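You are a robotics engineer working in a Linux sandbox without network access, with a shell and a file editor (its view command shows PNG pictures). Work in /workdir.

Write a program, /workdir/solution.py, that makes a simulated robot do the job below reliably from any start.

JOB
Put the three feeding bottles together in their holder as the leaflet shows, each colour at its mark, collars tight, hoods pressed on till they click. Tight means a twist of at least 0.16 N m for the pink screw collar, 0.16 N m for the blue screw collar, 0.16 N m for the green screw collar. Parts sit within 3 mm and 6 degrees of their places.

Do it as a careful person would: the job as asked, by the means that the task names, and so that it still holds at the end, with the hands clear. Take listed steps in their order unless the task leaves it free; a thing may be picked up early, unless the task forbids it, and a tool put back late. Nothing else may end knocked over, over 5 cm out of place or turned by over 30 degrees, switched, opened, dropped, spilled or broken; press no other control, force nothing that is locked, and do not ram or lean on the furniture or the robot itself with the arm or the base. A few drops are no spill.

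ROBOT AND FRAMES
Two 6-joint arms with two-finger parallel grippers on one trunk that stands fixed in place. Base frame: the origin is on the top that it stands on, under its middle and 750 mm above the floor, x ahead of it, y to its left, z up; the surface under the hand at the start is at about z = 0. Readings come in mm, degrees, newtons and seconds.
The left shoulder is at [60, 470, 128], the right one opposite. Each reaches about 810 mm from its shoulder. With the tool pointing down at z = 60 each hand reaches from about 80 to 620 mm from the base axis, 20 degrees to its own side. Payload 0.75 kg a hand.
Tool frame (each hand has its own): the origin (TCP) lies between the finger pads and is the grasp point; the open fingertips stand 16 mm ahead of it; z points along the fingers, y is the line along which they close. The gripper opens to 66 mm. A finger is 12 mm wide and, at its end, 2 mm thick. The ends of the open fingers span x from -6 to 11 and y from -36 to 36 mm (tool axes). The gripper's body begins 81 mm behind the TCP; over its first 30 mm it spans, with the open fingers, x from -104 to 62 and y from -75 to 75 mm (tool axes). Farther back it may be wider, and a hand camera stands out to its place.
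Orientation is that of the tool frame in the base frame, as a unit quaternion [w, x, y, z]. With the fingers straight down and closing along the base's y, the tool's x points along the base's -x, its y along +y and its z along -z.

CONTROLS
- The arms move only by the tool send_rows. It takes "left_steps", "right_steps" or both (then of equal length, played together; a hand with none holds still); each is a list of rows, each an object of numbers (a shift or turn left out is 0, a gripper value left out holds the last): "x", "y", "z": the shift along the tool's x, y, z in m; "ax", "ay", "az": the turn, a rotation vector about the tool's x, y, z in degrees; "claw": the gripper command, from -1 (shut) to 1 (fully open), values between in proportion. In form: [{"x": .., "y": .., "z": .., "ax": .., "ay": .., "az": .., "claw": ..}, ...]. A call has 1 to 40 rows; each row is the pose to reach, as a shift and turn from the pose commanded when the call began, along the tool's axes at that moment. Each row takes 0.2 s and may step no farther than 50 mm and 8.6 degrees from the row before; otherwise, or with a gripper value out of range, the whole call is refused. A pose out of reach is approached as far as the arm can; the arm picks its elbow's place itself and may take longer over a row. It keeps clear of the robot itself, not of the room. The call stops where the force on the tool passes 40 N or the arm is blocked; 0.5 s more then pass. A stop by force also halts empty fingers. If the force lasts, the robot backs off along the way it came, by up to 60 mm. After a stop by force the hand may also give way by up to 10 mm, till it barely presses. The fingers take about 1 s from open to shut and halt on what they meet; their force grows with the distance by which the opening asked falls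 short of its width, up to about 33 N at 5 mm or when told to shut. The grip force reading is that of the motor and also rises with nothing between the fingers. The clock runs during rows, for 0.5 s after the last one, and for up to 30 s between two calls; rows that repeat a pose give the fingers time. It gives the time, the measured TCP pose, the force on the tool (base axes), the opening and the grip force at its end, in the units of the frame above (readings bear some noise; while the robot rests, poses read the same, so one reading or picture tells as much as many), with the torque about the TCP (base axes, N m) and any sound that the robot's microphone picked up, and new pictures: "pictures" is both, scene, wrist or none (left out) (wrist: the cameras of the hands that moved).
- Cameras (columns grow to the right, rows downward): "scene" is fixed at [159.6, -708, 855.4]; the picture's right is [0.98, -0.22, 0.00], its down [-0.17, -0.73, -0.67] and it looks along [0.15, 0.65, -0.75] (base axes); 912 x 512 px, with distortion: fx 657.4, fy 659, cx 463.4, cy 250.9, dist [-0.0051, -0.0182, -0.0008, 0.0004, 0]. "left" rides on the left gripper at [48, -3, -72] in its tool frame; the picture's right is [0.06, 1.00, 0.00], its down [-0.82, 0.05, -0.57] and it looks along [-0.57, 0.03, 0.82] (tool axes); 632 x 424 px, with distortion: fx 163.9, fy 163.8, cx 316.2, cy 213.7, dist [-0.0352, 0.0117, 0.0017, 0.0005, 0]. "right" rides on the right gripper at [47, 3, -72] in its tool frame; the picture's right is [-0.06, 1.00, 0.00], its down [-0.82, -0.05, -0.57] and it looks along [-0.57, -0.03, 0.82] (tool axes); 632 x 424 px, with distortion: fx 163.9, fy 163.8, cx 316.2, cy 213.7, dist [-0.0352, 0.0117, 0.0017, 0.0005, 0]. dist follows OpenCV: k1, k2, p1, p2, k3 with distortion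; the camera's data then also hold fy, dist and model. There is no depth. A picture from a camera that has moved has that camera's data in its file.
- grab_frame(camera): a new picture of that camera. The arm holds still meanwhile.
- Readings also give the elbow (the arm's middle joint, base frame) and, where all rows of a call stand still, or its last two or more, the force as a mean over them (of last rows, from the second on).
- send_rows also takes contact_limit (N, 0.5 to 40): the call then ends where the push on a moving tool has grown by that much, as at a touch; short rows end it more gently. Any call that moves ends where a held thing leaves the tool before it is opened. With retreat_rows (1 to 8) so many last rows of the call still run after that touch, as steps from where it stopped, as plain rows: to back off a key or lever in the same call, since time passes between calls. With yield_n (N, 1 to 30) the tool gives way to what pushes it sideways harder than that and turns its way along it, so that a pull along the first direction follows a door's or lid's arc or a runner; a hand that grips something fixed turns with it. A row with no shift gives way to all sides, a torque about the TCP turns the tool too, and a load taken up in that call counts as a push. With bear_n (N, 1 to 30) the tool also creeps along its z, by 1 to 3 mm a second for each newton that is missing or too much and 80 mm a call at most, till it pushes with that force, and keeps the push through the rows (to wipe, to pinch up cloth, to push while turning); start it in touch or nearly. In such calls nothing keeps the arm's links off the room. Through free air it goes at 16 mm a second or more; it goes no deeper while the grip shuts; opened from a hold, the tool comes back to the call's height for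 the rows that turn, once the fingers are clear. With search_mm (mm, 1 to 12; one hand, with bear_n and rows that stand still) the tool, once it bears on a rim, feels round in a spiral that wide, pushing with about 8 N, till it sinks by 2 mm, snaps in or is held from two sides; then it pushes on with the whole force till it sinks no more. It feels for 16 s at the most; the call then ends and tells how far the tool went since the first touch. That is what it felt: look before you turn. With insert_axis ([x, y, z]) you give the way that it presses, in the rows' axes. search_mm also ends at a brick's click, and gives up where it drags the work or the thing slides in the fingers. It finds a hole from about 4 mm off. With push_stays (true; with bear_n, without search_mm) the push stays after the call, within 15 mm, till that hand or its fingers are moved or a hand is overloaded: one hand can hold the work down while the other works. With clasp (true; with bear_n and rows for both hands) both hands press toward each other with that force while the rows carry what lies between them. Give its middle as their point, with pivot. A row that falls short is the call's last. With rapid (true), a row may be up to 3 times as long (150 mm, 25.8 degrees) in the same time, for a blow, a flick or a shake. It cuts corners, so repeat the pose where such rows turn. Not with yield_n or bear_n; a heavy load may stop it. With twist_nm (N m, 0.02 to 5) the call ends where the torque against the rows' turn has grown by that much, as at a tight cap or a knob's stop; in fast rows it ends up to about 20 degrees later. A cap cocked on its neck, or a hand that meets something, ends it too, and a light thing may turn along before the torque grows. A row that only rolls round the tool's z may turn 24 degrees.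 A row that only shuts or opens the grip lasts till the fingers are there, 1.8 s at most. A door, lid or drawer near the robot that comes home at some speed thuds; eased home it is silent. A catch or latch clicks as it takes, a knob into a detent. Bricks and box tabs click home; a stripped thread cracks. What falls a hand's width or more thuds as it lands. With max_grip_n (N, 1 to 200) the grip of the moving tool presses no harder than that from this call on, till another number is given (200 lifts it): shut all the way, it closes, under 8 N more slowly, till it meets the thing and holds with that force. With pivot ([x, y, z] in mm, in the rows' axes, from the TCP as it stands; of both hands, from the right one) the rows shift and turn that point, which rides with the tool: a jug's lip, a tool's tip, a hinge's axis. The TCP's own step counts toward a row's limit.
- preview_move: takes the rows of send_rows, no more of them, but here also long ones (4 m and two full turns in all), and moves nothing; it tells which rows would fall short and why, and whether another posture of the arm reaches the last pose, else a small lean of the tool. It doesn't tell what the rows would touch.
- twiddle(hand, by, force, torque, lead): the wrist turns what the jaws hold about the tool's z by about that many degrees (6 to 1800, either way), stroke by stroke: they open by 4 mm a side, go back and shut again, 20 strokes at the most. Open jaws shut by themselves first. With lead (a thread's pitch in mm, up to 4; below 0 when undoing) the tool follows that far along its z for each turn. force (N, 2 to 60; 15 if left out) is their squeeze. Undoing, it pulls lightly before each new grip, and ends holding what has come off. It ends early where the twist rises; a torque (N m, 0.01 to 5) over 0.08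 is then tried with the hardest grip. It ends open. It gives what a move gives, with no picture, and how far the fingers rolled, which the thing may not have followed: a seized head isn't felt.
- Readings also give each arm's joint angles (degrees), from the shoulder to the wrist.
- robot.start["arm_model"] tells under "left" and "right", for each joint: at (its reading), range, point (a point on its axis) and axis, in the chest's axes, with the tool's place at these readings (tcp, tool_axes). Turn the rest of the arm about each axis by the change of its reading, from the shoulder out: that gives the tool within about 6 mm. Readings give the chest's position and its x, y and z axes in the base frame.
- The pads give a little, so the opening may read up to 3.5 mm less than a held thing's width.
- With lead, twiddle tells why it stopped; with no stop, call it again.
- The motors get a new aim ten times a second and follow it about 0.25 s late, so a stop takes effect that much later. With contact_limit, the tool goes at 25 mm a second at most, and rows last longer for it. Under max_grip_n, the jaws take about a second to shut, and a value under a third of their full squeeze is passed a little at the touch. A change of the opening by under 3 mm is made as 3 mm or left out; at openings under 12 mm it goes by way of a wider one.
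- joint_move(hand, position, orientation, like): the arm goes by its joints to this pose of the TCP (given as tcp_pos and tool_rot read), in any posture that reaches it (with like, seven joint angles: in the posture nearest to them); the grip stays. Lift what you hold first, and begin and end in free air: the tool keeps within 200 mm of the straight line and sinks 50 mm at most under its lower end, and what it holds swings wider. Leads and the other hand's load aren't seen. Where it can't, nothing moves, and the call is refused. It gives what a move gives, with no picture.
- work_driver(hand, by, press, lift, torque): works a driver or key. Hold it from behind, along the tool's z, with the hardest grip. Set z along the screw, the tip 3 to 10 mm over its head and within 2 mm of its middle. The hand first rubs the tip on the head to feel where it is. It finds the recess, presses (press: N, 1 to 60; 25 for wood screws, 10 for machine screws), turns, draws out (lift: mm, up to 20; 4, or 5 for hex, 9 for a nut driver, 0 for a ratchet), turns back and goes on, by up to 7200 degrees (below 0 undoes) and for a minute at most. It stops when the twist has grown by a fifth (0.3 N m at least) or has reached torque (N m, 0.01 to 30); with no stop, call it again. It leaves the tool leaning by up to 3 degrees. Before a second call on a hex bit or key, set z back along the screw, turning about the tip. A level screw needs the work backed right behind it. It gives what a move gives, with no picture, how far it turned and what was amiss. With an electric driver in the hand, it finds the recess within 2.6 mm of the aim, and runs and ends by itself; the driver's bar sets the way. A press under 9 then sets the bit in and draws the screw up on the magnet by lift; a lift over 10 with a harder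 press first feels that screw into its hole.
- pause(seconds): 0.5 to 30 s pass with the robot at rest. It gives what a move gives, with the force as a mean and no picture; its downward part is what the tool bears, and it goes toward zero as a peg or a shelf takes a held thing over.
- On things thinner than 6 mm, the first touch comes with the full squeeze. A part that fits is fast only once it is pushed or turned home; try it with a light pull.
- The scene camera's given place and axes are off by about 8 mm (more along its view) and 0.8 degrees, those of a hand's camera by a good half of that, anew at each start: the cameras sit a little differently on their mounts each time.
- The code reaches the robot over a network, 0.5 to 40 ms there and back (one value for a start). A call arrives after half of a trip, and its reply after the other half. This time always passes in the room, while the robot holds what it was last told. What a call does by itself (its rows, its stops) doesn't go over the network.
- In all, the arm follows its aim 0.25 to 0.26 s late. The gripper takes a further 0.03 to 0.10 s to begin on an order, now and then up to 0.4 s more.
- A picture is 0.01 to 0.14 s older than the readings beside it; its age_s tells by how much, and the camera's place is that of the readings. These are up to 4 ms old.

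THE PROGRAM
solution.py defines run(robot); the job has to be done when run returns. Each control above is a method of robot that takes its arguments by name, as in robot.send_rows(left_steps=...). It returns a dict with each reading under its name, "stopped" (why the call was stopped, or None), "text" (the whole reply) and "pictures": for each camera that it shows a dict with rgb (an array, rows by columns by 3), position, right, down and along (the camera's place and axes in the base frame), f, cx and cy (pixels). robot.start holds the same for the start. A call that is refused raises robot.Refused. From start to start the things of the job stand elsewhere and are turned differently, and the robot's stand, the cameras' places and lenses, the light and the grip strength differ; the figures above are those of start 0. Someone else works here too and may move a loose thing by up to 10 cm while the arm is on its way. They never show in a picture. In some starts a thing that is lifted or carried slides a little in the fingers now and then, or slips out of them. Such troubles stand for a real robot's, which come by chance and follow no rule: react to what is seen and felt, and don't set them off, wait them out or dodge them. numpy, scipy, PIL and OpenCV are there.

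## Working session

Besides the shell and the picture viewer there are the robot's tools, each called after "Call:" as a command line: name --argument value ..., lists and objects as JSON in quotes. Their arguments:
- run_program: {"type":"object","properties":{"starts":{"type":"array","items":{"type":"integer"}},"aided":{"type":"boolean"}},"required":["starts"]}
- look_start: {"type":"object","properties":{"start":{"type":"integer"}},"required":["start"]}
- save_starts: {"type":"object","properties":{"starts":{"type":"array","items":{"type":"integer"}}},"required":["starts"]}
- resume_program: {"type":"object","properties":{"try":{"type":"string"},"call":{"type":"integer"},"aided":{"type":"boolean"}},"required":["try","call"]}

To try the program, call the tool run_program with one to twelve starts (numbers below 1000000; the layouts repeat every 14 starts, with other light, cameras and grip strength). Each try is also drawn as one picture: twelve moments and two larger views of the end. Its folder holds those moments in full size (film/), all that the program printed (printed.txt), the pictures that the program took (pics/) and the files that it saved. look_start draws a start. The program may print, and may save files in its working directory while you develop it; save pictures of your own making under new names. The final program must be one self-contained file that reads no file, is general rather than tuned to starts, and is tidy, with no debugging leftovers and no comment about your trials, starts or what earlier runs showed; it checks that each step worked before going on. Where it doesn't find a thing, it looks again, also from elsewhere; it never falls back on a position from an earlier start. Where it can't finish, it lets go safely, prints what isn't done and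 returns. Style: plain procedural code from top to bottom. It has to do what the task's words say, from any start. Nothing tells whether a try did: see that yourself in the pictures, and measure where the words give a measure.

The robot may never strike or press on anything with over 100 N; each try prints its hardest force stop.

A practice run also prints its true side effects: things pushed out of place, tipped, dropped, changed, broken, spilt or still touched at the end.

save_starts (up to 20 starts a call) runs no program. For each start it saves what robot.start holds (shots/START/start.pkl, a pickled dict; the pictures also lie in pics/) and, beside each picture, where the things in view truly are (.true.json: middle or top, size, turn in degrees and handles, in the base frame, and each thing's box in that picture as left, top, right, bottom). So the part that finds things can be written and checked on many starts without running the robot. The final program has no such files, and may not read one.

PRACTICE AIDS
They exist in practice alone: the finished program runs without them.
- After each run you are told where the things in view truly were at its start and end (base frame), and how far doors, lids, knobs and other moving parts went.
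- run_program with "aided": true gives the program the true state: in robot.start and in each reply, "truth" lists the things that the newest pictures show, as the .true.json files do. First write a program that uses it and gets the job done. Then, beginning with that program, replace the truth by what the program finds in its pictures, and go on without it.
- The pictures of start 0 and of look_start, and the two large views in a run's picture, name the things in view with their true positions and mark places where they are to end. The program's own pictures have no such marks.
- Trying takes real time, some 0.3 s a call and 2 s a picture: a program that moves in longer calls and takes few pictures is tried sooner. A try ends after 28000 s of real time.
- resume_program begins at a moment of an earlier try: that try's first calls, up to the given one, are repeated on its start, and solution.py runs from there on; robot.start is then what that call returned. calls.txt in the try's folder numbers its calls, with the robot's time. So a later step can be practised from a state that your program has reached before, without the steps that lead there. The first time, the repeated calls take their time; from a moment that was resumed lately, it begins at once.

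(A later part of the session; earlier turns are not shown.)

```bash
cd /workdir && ls && cat solution.py | head -5 && wc -l src/*.py && cat build.sh && cat exp5.py
```

```text
__pycache__
build.sh
cache
calib1.py
calib2.py
data.py
dev.py
dev0.py
ed.py
exp1.py
exp2.py
exp3.py
exp4.py
exp5.py
fin.py
fing.py
fitfing.py
fitprof.py
kin.py
kin0.py
lag.py
lg.py
o1.txt
o2.txt
off.py
pics
poses004.pkl
rec.py
rect.py
runs
sag.py
sheet.py
shots
sol_028.py
solution.py
src
src_018
src_020
src_024
src_026
src_027
src_029
st.py
start0
steps.txt
t1.py
t10.py
t11.py
t12.py
t13.py
t14.py
t15.py
t16.py
t17.py
t18.py
t19.py
t2.py
t20.py
t21.py
t22.py
t3.py
t4.py
t5.py
t6.py
t7.py
t8.py
t9.py
tplan.py
tq.sh
tr.sh
truthtab.py
view
vis0.py
exec(open('/workdir/exp5.py').read())
  283 src/a_motion.py
  384 src/b_vision.py
  244 src/c_find.py
  141 src/d_survey.py
  262 src/e_plan.py
  199 src/f_handle.py
  311 src/g_job.py
 1824 total
#!/bin/sh
# ./build.sh -> final single file; ./build.sh dev -> traced dev version
cd /workdir
if [ "$1" = dev ]; then echo "exec(open('/workdir/dev.py').read())" > solution.py; else cat src/*.py > solution.py; python3 -m py_compile solution.py; fi
wc -l solution.py
"""Practice only: lets go of one part of each kind in mid-carry, to exercise the recovery."""
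exec(open('/workdir/dev.py').read())
import random
_rng=[None];_plan={};_send=send;_count=[0]
def send(hand,rows,**o):
    held=arms[hand]['held']
    if _rng[0] is None:
        _rng[0]=random.Random(int(abs(robot.start['left_joint angles'][0]*1000+robot.start['pictures']['left']['f']*1e4)))
        if robot.start['time']==0: _plan.update({k:_rng[0].choice([0,1,1,2,2,3]) for k in KINDS})
    if held and held['kind'] in _plan and not o and len(rows)>4 and 'claw' not in rows[0]:
        _plan[held['kind']]-=1
        if _plan[held['kind']]<0:
            del _plan[held['kind']]
            k=_rng[0].randrange(1,len(rows)-2);rows=[dict(r) for r in rows[:k+2]];rows[max(0,k-1)]['claw']=claw_for(held['width']+14)
            arms[hand]['held']=None;_send(hand,rows);scene['missed_at']=tool_pose(hand)[0]
            P('DROP',name_of(held),tool_pose(hand)[0])
            raise Trouble('practice drop of the '+name_of(held))
    return _send(hand,rows,**o)
```

```bash
cd /workdir && cat src/a_motion.py src/b_vision.py
```

```text
"""Put three feeding bottles together in their holder: bottles, vent tubes, teats, collars, hoods.

The hands' cameras first survey the table, which also calibrates the arms. The left hand then fits
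part after part; the right hand lays within its reach what lies too far off. Each part is measured
before it is taken, in the hand, and in its place, and what has gone wrong is looked for and redone.
Lengths are in mm, angles in degrees and forces in N; a pose is a place and a rotation matrix.
"""
import functools
import itertools

import cv2
import numpy as np
from scipy.spatial.transform import Rotation

HANDS = ('left', 'right')
UP = np.array([0.0, 0.0, 1.0])
DOWN = np.diag([-1.0, 1.0, -1.0])
# The gripper's widest opening, and how far the fingertips stand ahead of the TCP (mm).
FULL_OPENING, FINGERTIP = 66.0, 16.0

# The arm at zero readings: the step to each joint (mm), then to the TCP.
LINKS = np.array([[0, 0, 0], [0, 0, 0], [59.55, 0, 300], [0, 0, 200], [0, 0, 100], [0, 0, 104.7], [0, 0, 95.1]], float)
# The joint readings that plans keep within, a few degrees short of the joints' ends.
JOINT_LOW = np.array([-168, -98, 12, -120, 8, -168.0])
JOINT_HIGH = np.array([168, 65, 172, 120, 120, 168.0])
# A first guess at how far friction keeps each joint behind its aim (degrees).
FRICTION = np.array([0.15, 0.48, 0.4, 0.13, 0.21, 0.15])

# So many setbacks in a row end the job.
PATIENCE = 10

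robot = None
reading = {}
arms = {}
scene = {}


# ---------------------------------------------------------------- geometry

def turn(vector):
    """Rotation matrix of a rotation vector given in degrees."""
    return cv2.Rodrigues(np.radians(np.asarray(vector, float)))[0]


def turn_vector(matrix):
    return Rotation.from_matrix(matrix).as_rotvec(degrees=True)


def unit(vector):
    return vector / np.maximum(np.linalg.norm(vector, axis=-1, keepdims=True), 1e-9)


def length(vector):
    return float(np.linalg.norm(vector))


def wrap(angle):
    return (angle + 180.0) % 360.0 - 180.0


def ramp(value, zero, one):
    return np.clip((value - zero) / (one - zero), 0.0, 1.0)


def swing(a, b):
    """The shortest rotation that takes direction a to direction b."""
    axis = np.cross(a, b)
    if length(axis) < 1e-9:
        return np.eye(3) if a @ b > 0 else turn(180 * unit(np.cross(a, [0.3, 0.9, 0.1])))
    return turn(unit(axis) * np.degrees(np.arctan2(length(axis), a @ b)))


def angle_between(a, b):
    return float(np.degrees(np.arctan2(length(np.cross(a, b)), a @ b)))


def downward(yaw):
    """Tool straight down, its camera looking along the given heading."""
    return turn([0, 0, yaw]) @ DOWN


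def yaw_of(rot):
    return float(np.degrees(np.arctan2(-rot[0, 1], rot[1, 1])))


# ---------------------------------------------------------------- kinematics

def chain(hand, q):
    """TCP position and rotation, and each joint's point and axis."""
    arm = arms[hand]
    place, rot, points, axes = arm['shoulder'], np.eye(3), [], []
    for k, axis in enumerate(arm['axes']):
        place = place + rot @ LINKS[k]
        points.append(place)
        axes.append(rot @ axis)
        rot = rot @ turn(axis * q[k])
    return place + rot @ LINKS[6], rot, np.array(points), np.array(axes)


def solve_joints(hand, place, rot):
    """Joint angles (elbow up, wrist bent down) for a TCP pose; None if out of reach."""
    arm = arms[hand]
    side = arm['axes'][0][2]
    wrist = place - rot[:, 2] * (LINKS[5, 2] + LINKS[6, 2]) - arm['shoulder']
    upper, fore = length(LINKS[2]), LINKS[3, 2] + LINKS[4, 2]
    bend = (wrist @ wrist - upper ** 2 - fore ** 2) / (2 * upper * fore)
    if abs(bend) > 0.9995:
        return None
    bend = np.arccos(bend)
    kink = np.arctan2(LINKS[2, 0], LINKS[2, 2])
    lean = np.arctan2(np.hypot(wrist[0], wrist[1]), wrist[2]) - np.arctan2(fore * np.sin(bend), upper + fore * np.cos(bend))
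    pan, shoulder, elbow = np.degrees([np.arctan2(wrist[1], wrist[0]), lean - kink, bend + kink])
    local = (turn([0, 0, pan]) @ turn([0, shoulder + elbow, 0])).T @ rot
    twist, pitch, roll = np.degrees([np.arctan2(local[1, 2], local[0, 2]), np.arccos(np.clip(local[2, 2], -1, 1)),
                                     np.arctan2(local[2, 1], -local[2, 0])])
    return np.array([side * pan, shoulder, elbow, side * twist, pitch, side * roll])


def joints_for(hand, place, rot, slack=0.0):
    """The readings at which the calibrated TCP has this pose; None if it can't."""
    q = solve_joints(hand, np.asarray(place, float), rot)
    if q is None:
        return None
    q = q - arms[hand]['offsets']
    return q if np.all((q > JOINT_LOW - slack) & (q < JOINT_HIGH + slack)) else None


def read_pose(hand, state):
    w, x, y, z = state[hand + '_tool_rot']
    return np.array(state[hand + '_tcp_pos'], float), Rotation.from_quat([x, y, z, w]).as_matrix()


def read_joints(hand, state):
    """Joint readings, refined by the TCP reading, which has finer steps."""
    q = np.delete(np.array(state[hand + '_joint angles'], float), 2)
    fine = solve_joints(hand, *read_pose(hand, state))
    return fine if fine is not None and np.abs(fine - q).max() < 0.3 else q


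def tool_pose(hand):
    """Where the tool truly is, by the calibration."""
    return chain(hand, read_joints(hand, reading) + arms[hand]['offsets'])[:2]


# ---------------------------------------------------------------- motion

def lead(arm, q):
    """How far the joints' aim has to be ahead of them, against sag and friction."""
    stretch = ramp(q[1], -15.0, 35.0)
    sag = np.array([0, 0.15 + 0.75 * stretch, -0.6, 0, 1.2, 0])
    return arm['rubbing'] * arm['friction'] * [1, 1 + 0.4 * stretch, 1, 1, 1, 1] - sag


def note_lag(arm, turned, short, reversal):
    """Learn from how far the joints turned and fell short: their friction, and how hard each now leans on it."""
    if np.abs(turned[:5]).max() < 4:
        arm['friction'] = np.clip(arm['friction'] + 0.035 * np.clip(short, -0.5, 0.5) * reversal, 0.5 * FRICTION, 2 * FRICTION)
    arm['rubbing'] = np.clip(arm['rubbing'] + short / arm['friction'] * ramp(np.abs(turned), 2.0, 0.0), -1, 1)


def row_between(start, end):
    shift = start[1].T @ (end[0] - start[0]) / 1000
    return dict(zip(('x', 'y', 'z', 'ax', 'ay', 'az'), map(float, np.r_[shift, turn_vector(start[1].T @ end[1])])))


def send(hand, rows, **options):
    """Send rows, counting the clicks that are heard and noting a part that gets lost. Tells why they were stopped, if so."""
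    reading.update(robot.send_rows(**{hand + '_steps': rows}, **options))
    scene['clicks'] += any(line.startswith('heard') and ('snap' in line or 'click' in line) for line in reading['text'].splitlines())
    held, stopped = arms[hand]['held'], reading['stopped'] or ''
    if held and (reading[hand + '_grip_width'] < 0.6 * held['width'] or 'left the tool' in stopped):
        arms[hand]['held'], scene['missed_at'] = None, tool_pose(hand)[0]
        raise Trouble('the %s has slipped out of the %s hand' % (held['kind'], hand))
    return stopped


def path_to(start, end, step, spin=6.0):
    shift, rotation = end[0] - start[0], turn_vector(end[1] @ start[1].T)
    count = int(max(1, np.ceil(length(shift) / step), np.ceil(length(rotation) / spin)))
    return [(start[0] + shift * k / count, turn(rotation * k / count) @ start[1]) for k in range(1, count + 1)]


def claw_for(opening):
    return float(np.clip(2 * opening / FULL_OPENING - 1, -1, 1))


def follow(hand, poses, opening=None, **options):
    """Run the tool through these poses, one row each. Tells whether a touch that was felt for ended it."""
    arm = arms[hand]
    targets = [joints_for(hand, *pose, slack=10) for pose in poses]
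    if any(q is None for q in targets):
        raise Trouble('the %s hand cannot reach %s' % (hand, np.round(poses[-1][0])))
    while targets:
        start = last = read_joints(hand, reading)
        origin = aim = chain(hand, start + lead(arm, start))[:2]
        rubbed, rows = arm['rubbing'], []
        while targets and len(rows) < 32:
            q, earlier = targets.pop(0), aim
            arm['rubbing'] = np.clip(arm['rubbing'] + (q - last) / 0.08, -1, 1)
            last, aim = q, chain(hand, q + lead(arm, q))[:2]
            rows += [row_between(origin, pose) for pose in path_to(earlier, aim, 48.0, 8.3)]
        rows = rows + [dict(rows[-1])] * 2
        if opening is not None:
            rows[0]['claw'] = claw_for(opening)
        stopped = send(hand, rows, **options)
        if not stopped:
            now = read_joints(hand, reading)
            note_lag(arm, now - start, last - now, (arm['rubbing'] - rubbed) * (not options))
        if stopped and not (options and 'as was asked' in stopped):
            raise Trouble('the %s hand was %s' % (hand, stopped))
        if stopped:
            return True
    return False


def move(hand, place, rot, step=35.0, **options):
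    return follow(hand, path_to(tool_pose(hand), (np.asarray(place, float), rot), step), **options)


def swing_path(hand, start, end):
    """The straight way between two poses, turning the way round that the wrist allows."""
    first, last = (solve_joints(hand, *pose) for pose in (start, end))
    if first is None or joints_for(hand, *end) is None:
        raise Trouble('the %s hand cannot reach %s' % (hand, np.round(end[0])))
    count = int(max(1, np.ceil(length(end[0] - start[0]) / 40), np.ceil(np.abs(last - first).max() / 7.5)))
    poses = []
    for share in np.arange(1, count + 1) / count:
        between = chain(hand, first + share * (last - first))
        straight = start[0] + share * (end[0] - start[0])
        poses.append(between[:2] if joints_for(hand, straight, between[1]) is None else (straight, between[1]))
    return poses


def swing_to(hand, place, rot, **options):
    follow(hand, swing_path(hand, tool_pose(hand), (place, rot)), **options)


def settle(hand, place, rot, within=0.8, tries=4):
    """Correct the tool's pose until it is within so many mm and degrees of the aim."""
    earlier = np.inf
    for _ in range(tries):
        now = tool_pose(hand)
        error = length((now[0] - place) * [1, 1, 0.6])
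        if error < within and length(turn_vector(now[1] @ rot.T)) < within:
            return
        if error > max(4, 0.7 * earlier) and length(reading[hand + '_force']) > 16:
            raise Trouble('the %s hand is held up on its way' % hand)
        earlier = error
        move(hand, place, rot)


def ease_to(hand, place, rot):
    """Go slowly to a pose, or until a touch. Tells whether the way was free."""
    for _ in range(2):
        if not move(hand, place, rot, 5, contact_limit=9) or length(tool_pose(hand)[0] - place) < 4:
            return length(tool_pose(hand)[0] - place) < 12
    return False


def grip(hand, opening, force=200):
    send(hand, [{'claw': claw_for(opening)}], max_grip_n=force)
    return reading[hand + '_grip_width']


class Trouble(Exception):
    pass


def set_up(the_robot):
    global robot
    robot = the_robot
    scene.update(holder=None, loose=[], stacks={colour: [] for colour in COLOURS}, holes=[], mats=None, area=None,
                 missed_at=np.array([280.0, 0.0, 0.0]), not_found=[], mishaps=[], patience=PATIENCE, clicks=0)
    reading.clear()
    reading.update(robot.start)
    for hand in HANDS:
        model = robot.start['arm_model'][hand]
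        side = np.sign(model['axis'][0][2])
        axes = np.array([[0, 0, side], [0, 1, 0], [0, 1, 0], [0, 0, side], [0, 1, 0], [0, 0, side]], float)
        arms[hand] = {'shoulder': np.array(robot.start['chest position']) + model['point'][1], 'axes': axes,
                      'offsets': np.zeros(6), 'friction': FRICTION, 'rubbing': np.zeros(6), 'whites': [], 'held': None}
        mount = compose(invert(read_pose(hand, robot.start)), camera_reading(robot.start['pictures'][hand]))
        arms[hand].update(read_mount=mount, mount=mount, mount_error=np.zeros(6), fingers=None)


# ---------------------------------------------------------------- what the things look like

COLOURS = ('pink', 'blue', 'green')
# For each tint: its hues (middle, half width, fading) and the saturations from which it begins and fully counts.
TINTS = {'pink': (332, 17, 14, 0.10, 0.19), 'blue': (209, 16, 13, 0.10, 0.19), 'green': (137, 24, 19, 0.10, 0.19),
         'pale pink': (335, 28, 12, 0.035, 0.08), 'pale blue': (215, 28, 20, 0.05, 0.11), 'pale green': (126, 42, 18, 0.035, 0.08),
         'amber': (39, 7, 6, 0.22, 0.35), 'cream': (55, 10, 6, 0.08, 0.16)}

# Outlines (radius, height) of the round parts, from the axis at the foot round the outside to the top.
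PROFILES = {
    'bottle': [(0, 0), (21, 0), (25.6, 4.5), (25.6, 87), (24, 91), (19.9, 99), (19.9, 112), (16.3, 112), (16.3, 98), (0, 98)],
    'tube': [(0, 0), (2.5, 0), (4.9, 1.7), (4.9, 45.5), (15.8, 55.1), (15.8, 60.1), (19.5, 60.1), (19.5, 62), (8, 62), (8, 69), (5.6, 74),
             (0, 74)],
    'teat': [(0, 20), (11, 10), (12, 0), (19.4, 0), (19.4, 2), (14.4, 2), (14.4, 12), (12, 16.7), (5.3, 25.8), (5.3, 29), (5.7, 34.5),
             (5, 37.5), (0, 39)],
    'collar': [(16, 16.5), (21.2, 16.5), (21.2, 0), (25.1, 0), (25.1, 17.8), (24, 18.8), (20.3, 18.8), (20.3, 24.4), (19.7, 25.1),
               (14.8, 25.1), (16, 16.5)],
    'hood': [(0, 38), (20, 20), (21, 0), (23.6, 0), (23.6, 18.7), (22.4, 27.6), (18.8, 36.6), (11.1, 41.8), (0, 42.5)],
}
HEIGHTS = {kind: max(z for _, z in profile) for kind, profile in PROFILES.items()}
RADII = {kind: max(r for r, _ in profile) for kind, profile in PROFILES.items()}

# The holder in its own frame: x runs from the pink pocket to the green one.
POCKETS = {colour: np.array([82.0 * (k - 1), 6.0, 0.0]) for k, colour in enumerate(COLOURS)}
PLATE, POCKET_INNER, POCKET_OUTER, POCKET_TOP = (124.9, 47.0, 9.9), 26.3, 31.8, 32.3
DISC_RADIUS, MARK_HEIGHT, BAR_OFFSET, BAR_HALF = 22.0, 11.0, -42.0, (24.8, 6.8)

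# Edges of the finger on the tool's +y side, y counted from its pad: two points and the way out of the finger.
FINGER_EDGES = [((7.35, 1.05, 16), (12.5, 12.9, -10), (1, 0, 0)), ((7.35, 0.05, 16), (-2.75, 0.05, 16), (0, -1, 0)),
                ((-2.75, 0.05, 16), (-19.6, 4.6, -30), (0, -1, 0))]


# ---------------------------------------------------------------- pictures

def to_pixels(view, points):
    """Pixels of points given in the camera's frame."""
    lens = view['lens']
    k1, k2, p1, p2, k3 = lens['dist']
    depth = np.maximum(points[..., 2], 1e-3)
    x, y = points[..., 0] / depth, points[..., 1] / depth
    r = np.minimum(x * x + y * y, 12.0)
    scale = 1 + r * (k1 + r * (k2 + r * k3))
    return np.stack([lens['f'] * (x * scale + 2 * p1 * x * y + p2 * (r + 2 * x * x)) + lens['cx'],
                     lens['fy'] * (y * scale + p1 * (r + 2 * y * y) + 2 * p2 * x * y) + lens['cy']], -1)


def project(view, points):
    place, rot = view['camera']
    return to_pixels(view, (points - place) @ rot)


def rays_through(view, pixels):
    lens = view['lens']
    matrix = np.array([[lens['f'], 0, lens['cx']], [0, lens['fy'], lens['cy']], [0, 0, 1]])
< truncated lines 340-403 >
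...']
    near, far = np.array(FINGER_EDGES[0][:2], float), np.array(FINGER_EDGES[2][:2], float)
    for side in (-1, 1):
        corners = np.array([far[1], far[0], FINGER_EDGES[1][0], near[0], near[1]]) + [0, view['opening'] / 2, 0]
        pixels = to_pixels(view, (corners * [1, side, 1] - place) @ rot)
        border = shape[1] * (side + 1) / 2
        below = pixels[0] + unit(pixels[0] - pixels[1]) * shape[0]
        outline = np.vstack([below, pixels, [border, pixels[-1, 1] + 20], [border, below[1]]])
        cv2.fillPoly(mask, [np.round(outline).astype(np.int32)], 1)
    mask[int(0.8 * shape[0]):] = 1
    return cv2.dilate(mask, np.ones((5, 5), np.uint8))


def true_colours(hand, rgb):
    """A picture, white balanced, with the colour put back that its brightest spots have lost."""
    image = cv2.GaussianBlur(rgb.astype(np.float32) / 255, (0, 0), 0.6)
    thin = image[:image.shape[0] // 2:2, ::2].reshape(-1, 3)
    pale = thin[(thin.min(1) > 0.5) & (thin.max(1) < 0.95) & (np.ptp(thin, axis=1) < 0.27 * thin.max(1))]
    if len(pale) > 300:
        bright = pale[pale.sum(1) >= np.median(pale.sum(1))]
        arms[hand]['whites'].append(np.median(bright / bright.mean(1, keepdims=True), axis=0))
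    balanced = image / np.median(arms[hand]['whites'] or [np.ones(3)], axis=0)
    value, faded = balanced.max(2, keepdims=True), ramp(image.max(2, keepdims=True), 0.88, 1.0)
    return (value - (value - balanced) * ramp(image, 0.995, 0.965) * (1 + 0.7 * faded)).astype(np.float32)


def make_view(hand, picture, opening):
    """A hand camera's picture with where it was taken from."""
    image = true_colours(hand, picture['rgb'])
    tool = compose(camera_reading(picture), invert(arms[hand]['read_mount']))
    q = solve_joints(hand, *tool)
    view = {'hand': hand, 'joints': read_joints(hand, reading) if q is None else q, 'opening': opening, 'image': image,
            'lens': {key: picture[key] for key in ('f', 'fy', 'cx', 'cy', 'dist')}}
    view['mask'] = finger_mask(view, image.shape[:2])
    aim_view(view)
    return view


def look(hand):
    return make_view(hand, robot.grab_frame(camera=hand)['pictures'][hand], reading[hand + '_grip_width'])


# ---------------------------------------------------------------- outlines

def tint_of(thing):
    return {'tube': 'cream', 'teat': 'amber', 'bottle': 'pale %s' % thing['colour']}.get(thing['kind'], thing['colour'])


def middle_of(thing):
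    return thing['place'] + thing['rot'][:, 2] * HEIGHTS.get(thing['kind'], 0) / 2


def crosses(profile, starts, ways, near, far):
    """Which rays (in a round part's frame) meet its surface between the parameters near and far."""
    (r0, z0), (r1, z1) = np.array(profile[:-1], float).T, np.array(profile[1:], float).T
    z1 = np.where(z1 == z0, z0 + 0.01, z1)
    slope = (r1 - r0) / (z1 - z0)
    x, y, z = (starts[:, k:k + 1] for k in range(3))
    dx, dy, dz = (ways[:, k:k + 1] for k in range(3))
    radius, growth = r0 + slope * (z - z0), slope * dz
    a = dx * dx + dy * dy - growth * growth + 1e-12
    b, c = x * dx + y * dy - radius * growth, x * x + y * y - radius * radius
    square = b * b - a * c
    hit = np.zeros(square.shape, bool)
    for sign in (-1, 1):
        s = (-b + sign * np.sqrt(np.abs(square))) / a
        hit |= (square > 0) & (s > near) & (s < far) & ((z + s * dz - z0) * (z + s * dz - z1) <= 0)
    return hit.any(1)


def round_outline(thing, eye):
    """Points on the edges that a round part shows to the eye (all in the part's frame)."""
    profile = np.array(PROFILES[thing['kind']], float)
    runs = np.diff(profile, axis=0)
    faces = unit(np.c_[runs[:, 1], -runs[:, 0]])
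    distance, bearing = max(np.hypot(eye[0], eye[1]), 1e-3), np.arctan2(eye[1], eye[0])
    spots = []
    for k, (radius, height) in enumerate(profile[:-1]):
        if radius > 0:
            around = np.linspace(0, 2 * np.pi, int(np.clip(3 * radius, 20, 64)), endpoint=False)
            toward = np.c_[distance * np.cos(around) - radius, np.full(len(around), eye[2] - height)]
            if faces[k - 1, 0] * faces[k, 1] - faces[k - 1, 1] * faces[k, 0] > 0:
                front = [toward @ faces[k - 1] > 0, toward @ faces[k] > 0]
                sharp = faces[k - 1] @ faces[k] < 0.5
                for a in np.flatnonzero((front[0] != front[1]) | (front[0] & sharp)):
                    spots.append((radius, height, around[a], *unit(faces[k - 1] + faces[k]), 0, 0, front[0][a] == front[1][a]))
        if faces[k, 0] > 0.05:
            cosine = (radius - faces[k, 1] * (eye[2] - height) / faces[k, 0]) / distance
            count = int(np.ceil(length(runs[k]) / 3))
            for share in (np.arange(count) + 0.5) / count if abs(cosine) < 1 else []:
                for side in (-1, 1):
                    spots.append((*(profile[k] + share * runs[k]), side * np.arccos(cosine), *faces[k], *runs[k], 0))
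    radius, height, around, out_r, out_z, run_r, run_z, crease = np.array(spots, float).T
    outward = np.c_[np.cos(around + bearing), np.sin(around + bearing), 0 * around]
    points = outward * radius[:, None] + height[:, None] * UP
    along = np.where((run_z == 0)[:, None], np.cross(UP, outward), outward * run_r[:, None] + run_z[:, None] * UP)
    bulge, sight = outward * out_r[:, None] + out_z[:, None] * UP, unit(eye - points)
    normals = unit(np.cross(along, sight))
    normals *= np.where((normals * bulge).sum(1) < 0, -1, 1)[:, None]
    beside = points + np.where(crease[:, None] > 0, bulge, normals) * 0.4
    keep = ~crosses(profile, beside, sight, 0.0, 1e4)
    inner = (crease > 0) | crosses(profile, beside, sight, -1e4, 0.0)
    return points[keep], normals[keep], np.full(keep.sum(), tint_of(thing)), inner[keep]


def holder_outline(eye):
    """Points on the edges that the holder shows to the eye (all in the holder's frame)."""
    around = np.linspace(0, 2 * np.pi, 32, endpoint=False)
    ring = np.c_[np.cos(around), np.sin(around), 0 * around]
    pieces = []

    def box(middle, half, counts, tint):
        for axis in (0, 1):
            for side in (-1, 1):
                points = np.tile(middle, (counts[axis], 1))
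                points[:, axis] += side * half[axis]
                points[:, 1 - axis] += np.linspace(-1, 1, counts[axis]) * (half[1 - axis] - 5)
                pieces.append((points, np.tile(side * np.eye(3)[axis], (counts[axis], 1)), tint, False))

    box(PLATE[2] * UP, PLATE, (12, 36), 'white')
    for colour, pocket in POCKETS.items():
        box(pocket + [0, BAR_OFFSET, MARK_HEIGHT], BAR_HALF, (3, 9), colour)
        pieces.append((pocket + ring * DISC_RADIUS + MARK_HEIGHT * UP, ring, colour, False))
        pieces.append((pocket + ring * POCKET_INNER + POCKET_TOP * UP, -ring, 'white', True))
        pieces.append((pocket + ring * POCKET_OUTER + POCKET_TOP * UP, ring, 'white', True))
    points, normals = np.vstack([p[0] for p in pieces]), np.vstack([p[1] for p in pieces])
    tints, inner = (np.concatenate([np.full(len(p[0]), p[k]) for p in pieces]) for k in (2, 3))
    sight = unit(eye - points)
    keep = (tints != 'white') | inner | ((sight * normals).sum(1) < 0)
    for pocket in POCKETS.values():
        wall = [(POCKET_OUTER + 2, 12), (POCKET_OUTER + 2, POCKET_TOP), (POCKET_INNER - 1.5, POCKET_TOP), (POCKET_INNER - 1.5, 12)]
        keep &= inner | ~crosses(wall, points - pocket, sight, 0.0, 1e4)
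    sideways = unit(np.cross(np.cross(UP, normals), sight))
    return points[keep], sideways[keep], tints[keep], inner[keep]


def finger_outline(opening, eye):
    """Points on the fingers' edges, in the tool's frame."""
    points, normals = [], []
    for side in (-1, 1):
        for start, end, out in np.array(FINGER_EDGES, float):
            spots = (start + np.linspace(0.2, 0.85, 10)[:, None] * (end - start) + [0, opening / 2, 0]) * [1, side, 1]
            across = unit(np.cross((end - start) * [1, side, 1], eye - spots))
            points.append(spots)
            normals.append(across * np.sign(across @ (out * [1, side, 1]))[:, None])
    points = np.vstack(points)
    return points, np.vstack(normals), np.full(len(points), 'dark'), np.zeros(len(points), bool)


def hidden(points, eye, others):
    """Which points lie behind one of the other parts."""
    behind = np.zeros(len(points), bool)
    sight = unit(eye - points)
    for other in others:
        if other['kind'] in PROFILES:
            offset = middle_of(other) - points
            close = np.linalg.norm(np.cross(offset, sight), axis=1) < np.hypot(HEIGHTS[other['kind']] / 2, 28)
            if close.any():
                fat = [(r + 1.2 * (r > 0), z) for r, z in PROFILES[other['kind']]]
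                behind[close] |= crosses(fat, (points[close] - other['place']) @ other['rot'], sight[close] @ other['rot'], 2.5, 1e4)
    return behind


# ---------------------------------------------------------------- fitting outlines to pictures

def find_edges(view, thing, reach, others=()):
    """For each visible outline point, the three likeliest picture edges within reach (px) across it."""
    eye = view['camera'][0]
    squash = thing.get('squash', 1.0)
    local = (eye - thing['place']) @ thing['rot'] / squash
    if thing['kind'] == 'holder':
        points, normals, tints, inner = holder_outline(local)
    elif thing['kind'] == 'fingers':
        points, normals, tints, inner = finger_outline(view['opening'], local)
    else:
        points, normals, tints, inner = round_outline(thing, local)
    points, normals = thing['place'] + points * squash @ thing['rot'].T, normals / squash @ thing['rot'].T
    pixels = project(view, points)
    keep = ((points - eye) @ view['camera'][1][:, 2] > 12) & ~hidden(points, eye, others) & (points[:, 2] > thing.get('sunk', -99))
    keep &= sample(view['mask'], pixels) == 0
    keep &= burnt_out(sample(view['image'], pixels + 2.0 * np.array([[[1, 1]], [[1, -1]], [[-1, 1]], [[-1, -1]]])), thing).min(0) < 0.5
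    seen = keep[~inner].mean() if (~inner).any() else 0.0
    if reach > 4 or length(local) > 330:
        keep &= ~inner
    if keep.sum() < 8:
        return None
    points, normals, tints, inner, pixels = (array[keep] for array in (points, normals, tints, inner, pixels))
    slopes = np.stack([project(view, points + 0.01 * step) - pixels for step in np.eye(3)], -1) * 100
    tangent = np.einsum('nij,nj->ni', slopes, np.cross(normals, eye - points))
    across = unit(np.c_[tangent[:, 1], -tangent[:, 0]])
    across *= np.sign(np.einsum('ni,nij,nj->n', across, slopes, normals))[:, None]

    steps = np.arange(-reach - 3, reach + 3.01, 0.5)
    spots = pixels[:, None] + steps[None, :, None] * across[:, None]
    colours = sample(view['image'], spots)
    contrast = np.linalg.norm(np.roll(colours, 2, 1) - np.roll(colours, -2, 1), axis=2)
    match = np.zeros(contrast.shape)
    for tint in set(tints):
        match[tints == tint] = matching(colours[tints == tint], tint)
    strength = contrast / (contrast + 0.08 * (0.3 + colours.max(2)))
    inside, outside = np.roll(np.maximum(match, 0.7 * burnt_out(colours, thing)), 4, 1), np.roll(match, -4, 1)
    scores = ramp(strength, 0.25, 0.75) * inside * np.where(inner[:, None], 0.3, 1 - 0.7 * outside)
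    scores *= (contrast >= np.roll(contrast, 1, 1)) & (contrast > np.roll(contrast, -1, 1)) & (np.abs(steps) <= reach)
    scores *= sample(view['mask'], spots) == 0
    best, row = np.clip(np.argsort(-scores, axis=1)[:, :3], 1, len(steps) - 2), np.arange(len(pixels))[:, None]
    before, peak, after = (contrast[row, best + k] for k in (-1, 0, 1))
    offsets = steps[best] + np.clip(0.25 * (before - after) / np.minimum(before - 2 * peak + after, -1e-6), -0.25, 0.25)
    pull = np.einsum('ni,nij->nj', across, slopes)
    return {'pixels': pixels, 'offsets': offsets, 'scores': scores[row, best], 'inner': inner, 'seen': seen,
            'jacobian': np.c_[pull, np.radians(np.cross(points - middle_of(thing), pull))]}


def weigh_edges(edges, step, spread):
    """Information and gradient that the edges give on a step (mm, degrees) of the thing, and its support."""
    jacobian = edges['jacobian']
    misses = edges['offsets'] - (jacobian @ step)[:, None]
    weights = edges['scores'] * np.exp(-0.5 * (misses / spread) ** 2)
    weights /= weights.sum(1, keepdims=True) + 0.12
    weight = weights.sum(1)
    miss = (weights * misses).sum(1) / np.maximum(weight, 1e-9)
    outer = ~edges['inner']
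    support = weight[outer].mean() if outer.any() else 0.0
    weight = np.where(outer, weight, 0.5 * weight) * min(1.0, 30 / len(weight)) / (0.5 * spread) ** 2
    # Blur makes a whole outline look a little wider or narrower: leave that out.
    jacobian = np.c_[jacobian, outer]
    information, gradient = jacobian.T @ (jacobian * weight[:, None]), jacobian.T @ (weight * miss)
    share = information[:6, 6] / (information[6, 6] + 1 / 0.25 ** 2)
    return information[:6, :6] - np.outer(share, information[6, :6]), gradient[:6] - share * gradient[6], support


def shifted(thing, step):
    rotation, middle = turn(step[3:]), middle_of(thing)
    return dict(thing, place=middle + step[:3] + rotation @ (thing['place'] - middle), rot=rotation @ thing['rot'])


def difference(thing, other):
    """The step that takes one pose of a thing to another."""
    if thing['kind'] in PROFILES:
        return np.r_[middle_of(other) - middle_of(thing), turn_vector(swing(thing['rot'][:, 2], other['rot'][:, 2]))]
    return np.r_[other['place'] - thing['place'], turn_vector(other['rot'] @ thing['rot'].T)]


def doubt(across, up, tilt, spin=1.0, frame=np.eye(3)):
    """Prior information on a pose, from its standard deviations (mm, degrees) along a frame's axes."""
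    both = np.kron(np.eye(2), frame)
    return both @ np.diag(1.0 / np.hstack([np.ones(2) * across, up, np.ones(2) * tilt, spin]) ** 2) @ both.T


def fit(thing, views, prior, reach=8, others=(), expected=None):
    """Move a thing until its outline lies on the views' edges. The result tells its support (0 to 1)."""
    expected = expected or thing
    stages = [(r, (r / 2, r / 3, r / 4)) for r in (16, 8) if r <= reach] + [(4, (2, 1.4, 1)), (2.5, (0.9, 0.8, 0.8))]
    for radius, spreads in stages:
        found = [edges for edges in (find_edges(view, thing, radius, others) for view in views) if edges]
        if not found:
            return dict(thing, support=0.0, seen=0.0, information=np.zeros((6, 6)))
        step, home = np.zeros(6), difference(thing, expected)
        for spread in spreads:
            terms = [weigh_edges(edges, step, spread) for edges in found]
            information = sum(term[0] for term in terms)
            step += np.linalg.solve(information + prior, sum(term[1] for term in terms) + prior @ (home - step))
        thing = shifted(thing, step)
    seen = np.array([edges['seen'] for edges in found]) + 1e-6
    return dict(thing, support=float(np.average([term[2] for term in terms], weights=seen)), seen=float(seen.max()),
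                information=information)
```

```bash
cd /workdir && sed -n 52,125p src/b_vision.py; cat src/c_find.py
```

```text
def rays_through(view, pixels):
    lens = view['lens']
    matrix = np.array([[lens['f'], 0, lens['cx']], [0, lens['fy'], lens['cy']], [0, 0, 1]])
    flat = cv2.undistortPointsIter(np.asarray(pixels, float).reshape(-1, 1, 2), matrix, np.array(lens['dist'], float),
                                   None, None, (cv2.TERM_CRITERIA_COUNT, 15, 0)).reshape(-1, 2)
    return unit(np.c_[flat, np.ones(len(flat))] @ view['camera'][1].T)


def at_height(view, ray, height):
    """Where a ray from the camera meets the level of that height."""
    eye = view['camera'][0]
    return eye + ray * (height - eye[2]) / min(ray[2], -1e-3)


def sample(image, pixels):
    grid = np.clip(pixels, -9, 2000).astype(np.float32).reshape(-1, pixels.shape[-2], 2)
    return cv2.remap(image, grid, None, cv2.INTER_LINEAR, borderMode=cv2.BORDER_REPLICATE).reshape(
        pixels.shape[:-1] + image.shape[2:])


def matching(colours, tint):
    """How well colours fit a tint (0 to 1)."""
    hue, saturation, value = cv2.cvtColor(colours.reshape(1, -1, 3), cv2.COLOR_RGB2HSV).T.reshape((3,) + colours.shape[:-1])
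    if tint == 'white':
        return ramp(saturation, 0.25, 0.12) * ramp(value, 0.35, 0.6)
    if tint == 'dark':
        return ramp(value, 0.42, 0.25)
    middle, width, fading, faint, full = TINTS[tint]
    return ramp(np.abs(wrap(hue - middle)), width + fading, width) * ramp(saturation, faint, full) * ramp(value, 0.1, 0.2)


def burnt_out(colours, thing):
    """How far colours are so bright that the thing could be there unseen (0 to 1). That befalls only the pale vent tubes."""
    return ramp(colours.min(-1), 0.93, 0.97) * (thing['kind'] == 'tube')


def camera_reading(picture):
    u, _, v = np.linalg.svd(np.array([picture['right'], picture['down'], picture['along']], float).T)
    return np.array(picture['position'], float), u @ v


def compose(outer, inner):
    return outer[0] + outer[1] @ inner[0], outer[1] @ inner[1]


def invert(pose):
    return -pose[1].T @ pose[0], pose[1].T


def moved_by(pose, thing):
    """A thing given in a frame, seen from the frame in which that one has this pose."""
    place, rot = compose(pose, (thing['place'], thing['rot']))
    return dict(thing, place=place, rot=rot)


def aim_view(view):
    """Work out where the tool and the camera were, by the present calibration."""
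    hand, q = view['hand'], view['joints']
    view['tool'] = chain(hand, q + arms[hand]['offsets'])[:2]
    view['camera'] = compose(view['tool'], arms[hand]['mount'])


def finger_mask(view, shape):
    """1 where the hand itself, or the picture's border, hides the scene."""
    mask = np.ones(shape, np.uint8)
    mask[2:-2, 2:-2] = 0
    place, rot = arms[view['hand']]['mount']
    near, far = np.array(FINGER_EDGES[0][:2], float), np.array(FINGER_EDGES[2][:2], float)
    for side in (-1, 1):
        corners = np.array([far[1], far[0], FINGER_EDGES[1][0], near[0], near[1]]) + [0, view['opening'] / 2, 0]
        pixels = to_pixels(view, (corners * [1, side, 1] - place) @ rot)
        border = shape[1] * (side + 1) / 2


# ---------------------------------------------------------------- finding things

MAT = 8.0
RESTING_TILTS = {'bottle': (0, 90, 180), 'tube': (0, 75, 180), 'teat': (0, 20, 110), 'collar': (0, 90, 180), 'hood': (0, 90, 180)}
SORTS = [(kind, colour) for kind in ('bottle', 'collar', 'hood') for colour in COLOURS] + [('tube', None), ('teat', None)]


def tilt_of(thing):
    return angle_between(thing['rot'][:, 2], UP)


def on_table(spot):
    """Whether a spot lies in the part of the table that the hands can work on."""
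    return 70 < spot[0] < 530 and abs(spot[1]) < 680


def lowest_of(part):
    radii, heights = np.array(PROFILES[part['kind']], float).T
    rise = part['rot'][2, 2]
    return part['place'][2] + (heights * rise - radii * np.sqrt(max(1 - rise * rise, 0))).min()


def blobs(view, tint):
    """Patches of one colour: the ray through each one's middle, its box and its pixels."""
    found, matches = [], (matching(view['image'], tint) > 0.6) & (view['mask'] == 0)
    value = cv2.max(cv2.max(view['image'][..., 0], view['image'][..., 1]), view['image'][..., 2])
    for brightness in (0.15, 0.62):
        patches = cv2.morphologyEx((matches & (value > brightness)).astype(np.uint8), cv2.MORPH_OPEN, np.ones((2, 2)))
        count, labels, boxes, middles = cv2.connectedComponentsWithStats(patches)
        for k in range(1, count):
            if boxes[k, 4] > 40 and not any(length(middles[k] - blob['middle']) < 2 for blob in found):
                found.append({'middle': middles[k], 'ray': rays_through(view, middles[k])[0], 'box': boxes[k, :4], 'labels': labels, 'label': k})
    return found


def explained(view, blob, tint, known):
    """Whether a patch belongs to one of the known things."""
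    spots, shade = [], tint.split()[-1]
    for thing in known:
        if thing['kind'] == 'holder' and shade in POCKETS:
            spots += [thing['place'] + thing['rot'] @ (POCKETS[shade] + [0, side, MARK_HEIGHT]) for side in (0, BAR_OFFSET)]
        elif thing['kind'] in RESTING_TILTS and tint_of(thing).endswith(shade):
            spots += [thing['place'] + thing['rot'][:, 2] * HEIGHTS[thing['kind']] * share for share in (0.2, 0.5, 0.8)]
    return any(length(np.cross(spot - view['camera'][0], blob['ray'])) < 22 for spot in spots)


def pixel_grid(view, low, high):
    """A grid over a box of the picture, without the pixels that the hand hides."""
    grid = np.stack(np.meshgrid(*np.linspace(low, high, 26).T), -1).reshape(-1, 2)
    return grid[sample(view['mask'], grid) == 0]


def covers(part, view, rays):
    return crosses(PROFILES[part['kind']], ((view['camera'][0] - part['place']) @ part['rot'])[None], rays @ part['rot'], 0.0, 1e4)


def filling(part, views, others=()):
    """How well the part's colour fills its silhouette, and no more than that (0 to 1)."""
    shared, either = 0.0, 1.0
    for view in views:
        eye = view['camera'][0]
        outline = project(view, part['place'] + round_outline(part, (eye - part['place']) @ part['rot'])[0] @ part['rot'].T)
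        grid = pixel_grid(view, outline.min(0), outline.max(0))
        if len(grid):
            rays = rays_through(view, grid)
            colours = sample(view['image'], grid)
            free = ~hidden(eye + rays * length(middle_of(part) - eye), eye, others) & (burnt_out(colours, part) < 0.5)
            match = matching(colours, tint_of(part)) * ramp(colours.max(1), 0.3, 0.45)
            covered = covers(part, view, rays)
            shared, either = shared + (match * covered)[free].sum(), either + np.maximum(match, covered)[free].sum()
    return shared / either


def guess_poses(view, blob, sorts, upright=False):
    """The resting parts whose silhouettes cover a patch best."""
    eye, corner, size = view['camera'][0], blob['box'][:2], blob['box'][2:]
    grid = pixel_grid(view, corner - 0.3 * size.max(), corner + size + 0.3 * size.max())
    ground = at_height(view, blob['ray'], 30)
    if not on_table(ground) or length(ground - eye) > 480:
        return []
    rays, inside = rays_through(view, grid), blob['labels'][tuple(np.round(grid).astype(int).T[::-1])] == blob['label']
    if inside.sum() < 20 or not 18 < np.ptp(rays[inside], axis=0).max() * length(ground - eye) < 190:
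        return []
    guesses = []
    for kind, colour in sorts:
        for tilt in RESTING_TILTS[kind][:1 if upright else None]:
            trials = []
            for heading in range(0, 360, 24 if tilt % 180 else 360):
                part = {'kind': kind, 'colour': colour, 'place': np.zeros(3), 'rot': turn([0, 0, heading]) @ turn([0, tilt, 0])}
                level = middle_of(part)[2] - lowest_of(part) + MAT - 2
                part['place'] = at_height(view, blob['ray'], level) - middle_of(part)
                for _ in range(3):
                    covered = covers(part, view, rays)
                    overlap = (covered & inside).sum() / (covered | inside).sum()
                    if overlap < 0.25:
                        break
                    part['place'] = part['place'] + at_height(view, rays[inside].mean(0), level) - at_height(view, rays[covered].mean(0), level)
                trials.append(dict(part, overlap=overlap))
            guesses += sorted(trials, key=lambda part: -part['overlap'])[:2]
    best = max(part['overlap'] for part in guesses)
    return [part for part in guesses if part['overlap'] > max(0.5, best - 0.1 - 0.15 * (tilt_of(part) < 1))]


def best_views(thing, views, count=6):
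    """The nearest views that show a thing's middle."""
    def shows(view):
        pixel = project(view, middle_of(thing)[None])
        return (middle_of(thing) - view['camera'][0]) @ view['camera'][1][:, 2] > 0 and sample(view['mask'], pixel)[0] == 0
    return sorted(filter(shows, views), key=lambda view: length(view['camera'][0] - middle_of(thing)))[:count]


def find_parts(views, sorts, known, upright=False):
    """All loose parts of these sorts that the views show, besides the known things; the surest first."""
    found = []
    for view in views:
        for tint in sorted({tint_of({'kind': kind, 'colour': colour}) for kind, colour in sorts}):
            alike = [(kind, colour) for kind, colour in sorts if tint_of({'kind': kind, 'colour': colour}) == tint]
            for blob in blobs(view, tint):
                settled = [part for part in found if part['score'] > 0.72 and (tilt_of(part) < 8 or not part['colour'] and tilt_of(part) < 150)]
                if explained(view, blob, tint, known + settled):
                    continue
                for guess in guess_poses(view, blob, alike, upright):
                    prior = doubt(12, 8, 2) if upright else doubt(12, 4, 10)
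                    part = fit(guess, [view], prior, 8, known)
                    showing = best_views(part, views)
                    if part['support'] > 0.4 and len(showing) > 1:
                        part = fit(part, showing, prior, 8, known, guess)
                    if part['support'] > 0.4 and part['seen'] > 0.5:
                        found.append(dict(part, score=(part['support'] + filling(part, showing, known)) / 2))
    distinct = []
    for part in sorted(found, key=lambda part: -part['score'] - 0.05 * (tilt_of(part) < 8)):
        if all(length((middle_of(part) - middle_of(other))[:2]) > 24 for other in distinct):
            distinct.append(part)
    return distinct


def find_holder(view, known=()):
    """The holder, from pairs of its colour marks; None if the view doesn't show it."""
    marks = [(POCKETS[colour], at_height(view, blob['ray'], MARK_HEIGHT)) for colour in COLOURS for blob in blobs(view, colour)]
    best = None
    for pocket, spot in marks:
        for next_pocket, next_spot in marks:
            gap, run = next_pocket[0] - pocket[0], next_spot - spot
            for side in (0, BAR_OFFSET) if gap > 0 and abs(length(run) / gap - 1) < 0.18 else ():
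                rot = turn([0, 0, np.degrees(np.arctan2(run[1], run[0]))])
                place = (spot + next_spot) / 2 - rot @ ((pocket + next_pocket) / 2 + [0, side, MARK_HEIGHT])
                holder = fit({'kind': 'holder', 'colour': None, 'place': place, 'rot': rot}, [view], doubt(15, 12, 4, 8), 8, known)
                if holder['seen'] > 0.4 and holder['support'] > (best['support'] if best else 0.45):
                    best = holder
    return best


# ---------------------------------------------------------------- calibration

def sight(view, landmarks, reach):
    """Measure each landmark that the view shows, and keep its pose as the camera saw it."""
    view['sightings'] = {}
    for k, thing in enumerate(landmarks):
        if best_views(thing, [view]) and length(view['camera'][0] - thing['place']) < 460:
            found = fit(thing, [view], doubt(12, 8, 2, 4), reach, [other for other in landmarks if other is not thing])
            if found['support'] > 0.5 and found['seen'] > 0.4:
                floor = np.diag([0.3, 0.3, 0.3, 0.08, 0.08, 0.08]) ** 2
                information = found['information'] @ np.linalg.inv(np.eye(6) + floor @ found['information'])
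                view['sightings'][k] = compose(invert(view['camera']), (found['place'], found['rot'])), information


def sight_fingers(hand, views):
    """Measure the fingers, as the hand's camera sees them against the views' brightest backgrounds."""
    own, mount = [view for view in views if view['hand'] == hand], arms[hand]['mount']
    grey = np.sort([view['image'][..., 1] for view in own], axis=0)[len(own) * 3 // 4]
    still = dict(own[0], image=cv2.merge([grey] * 3), mask=0 * own[0]['mask'], camera=mount)
    found = fit({'kind': 'fingers', 'colour': None, 'place': np.zeros(3), 'rot': np.eye(3)}, [still], doubt(4, 4, 0.5, 1), 8)
    if found['support'] > 0.6:
        arms[hand]['fingers'] = compose(invert(mount), (found['place'], found['rot'])), found['information']


def calibrate(views, landmarks):
    """Adjust the joints' zeros, the cameras' mounts and the landmarks until all sightings agree."""
    spreads = np.tile([1.0] * 3 + [2.5] * 3 + [3.0] * 3 + [0.4] * 3, 2)
    size = 24 + 6 * len(landmarks)
    for tolerance in (3000, 300, 30, 10, 6, 6):
        errors = np.concatenate([np.r_[arms[hand]['offsets'], arms[hand]['mount_error']] for hand in HANDS])
        matrix, gradient = np.diag(np.r_[spreads ** -2.0, np.full(size - 24, 1e-4)]), np.zeros(size)
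        gradient[:24] = -errors / spreads ** 2
        terms = []
        for k, thing in enumerate(landmarks):
            jacobian, level = np.zeros((6, size)), 0.0 if thing['kind'] == 'holder' else MAT
            jacobian[:, 24 + 6 * k:30 + 6 * k] = np.eye(6)
            miss = np.r_[0, 0, thing['place'][2] - level, turn_vector(swing(UP, thing['rot'][:, 2]))]
            terms.append((jacobian, miss, doubt(1e4, 0.2, 0.05, 1e4) if thing['kind'] == 'holder' else doubt(1e4, 0.7, 0.3, 1)))
        for first, arm in zip((6, 18), (arms[hand] for hand in HANDS)):
            if arm['fingers']:
                jacobian, (place, rot) = np.zeros((6, size)), compose(arm['mount'], arm['fingers'][0])
                jacobian[:, first:first + 6] = np.eye(6)
                jacobian[:3, first + 3:first + 6] = np.radians(np.cross(np.eye(3), place - arm['mount'][0])).T
                terms.append((jacobian, np.r_[place, turn_vector(rot)], arm['fingers'][1]))
        for view in views:
            first = 12 * HANDS.index(view['hand'])
            points, axes = chain(view['hand'], view['joints'] + arms[view['hand']]['offsets'])[2:]
            tool_axes = view['tool'][1].T
            for k, (relative, information) in view['sightings'].items():
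                place, rot = compose(view['camera'], relative)
                seen = dict(landmarks[k], place=place, rot=rot)
                jacobian = np.zeros((6, size))
                jacobian[:, first:first + 12] = np.r_[
                    np.c_[np.radians(np.cross(axes, middle_of(seen) - points)), axes], np.c_[tool_axes, np.zeros((3, 3))],
                    np.c_[np.radians(np.cross(tool_axes, middle_of(seen) - view['camera'][0])), tool_axes]].T
                jacobian[:, 24 + 6 * k:30 + 6 * k] = -np.eye(6)
                terms.append((jacobian, difference(landmarks[k], seen), information))
        for jacobian, miss, information in terms:
            weighted = jacobian.T @ information / (1 + miss @ information @ miss / tolerance)
            matrix += weighted @ jacobian
            gradient -= weighted @ miss
        step = np.linalg.solve(matrix, gradient)
        for hand, error in zip(HANDS, (errors + step[:24]).reshape(2, 12)):
            place, rot = arms[hand]['read_mount']
            arms[hand].update(offsets=error[:6], mount_error=error[6:], mount=(place + error[6:9], turn(error[9:]) @ rot))
        landmarks[:] = [shifted(thing, change) for thing, change in zip(landmarks, step[24:].reshape(-1, 6))]
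        for view in views:
            aim_view(view)


def add_landmarks(view, views, landmarks):
    """Take a survey view into the calibration."""
    views.append(view)
    sight(view, landmarks, 16)
    calibrate(views, landmarks)
    if not any(thing['kind'] == 'holder' for thing in landmarks):
        landmarks += filter(None, [find_holder(view)])
    landmarks += [part for part in find_parts([view], SORTS, landmarks, upright=True) if part['score'] > 0.65
                  and all(tint_of(part) != tint_of(other) or length(part['place'] - other['place']) > 40 for other in landmarks)]
    sight(view, landmarks, 8)
    calibrate(views, landmarks)


def refine_calibration(views, landmarks):
    for _ in range(2):
        for hand in {view['hand'] for view in views}:
            sight_fingers(hand, views)
        for view in views:
            sight(view, landmarks, 8)
        calibrate(views, landmarks)
```

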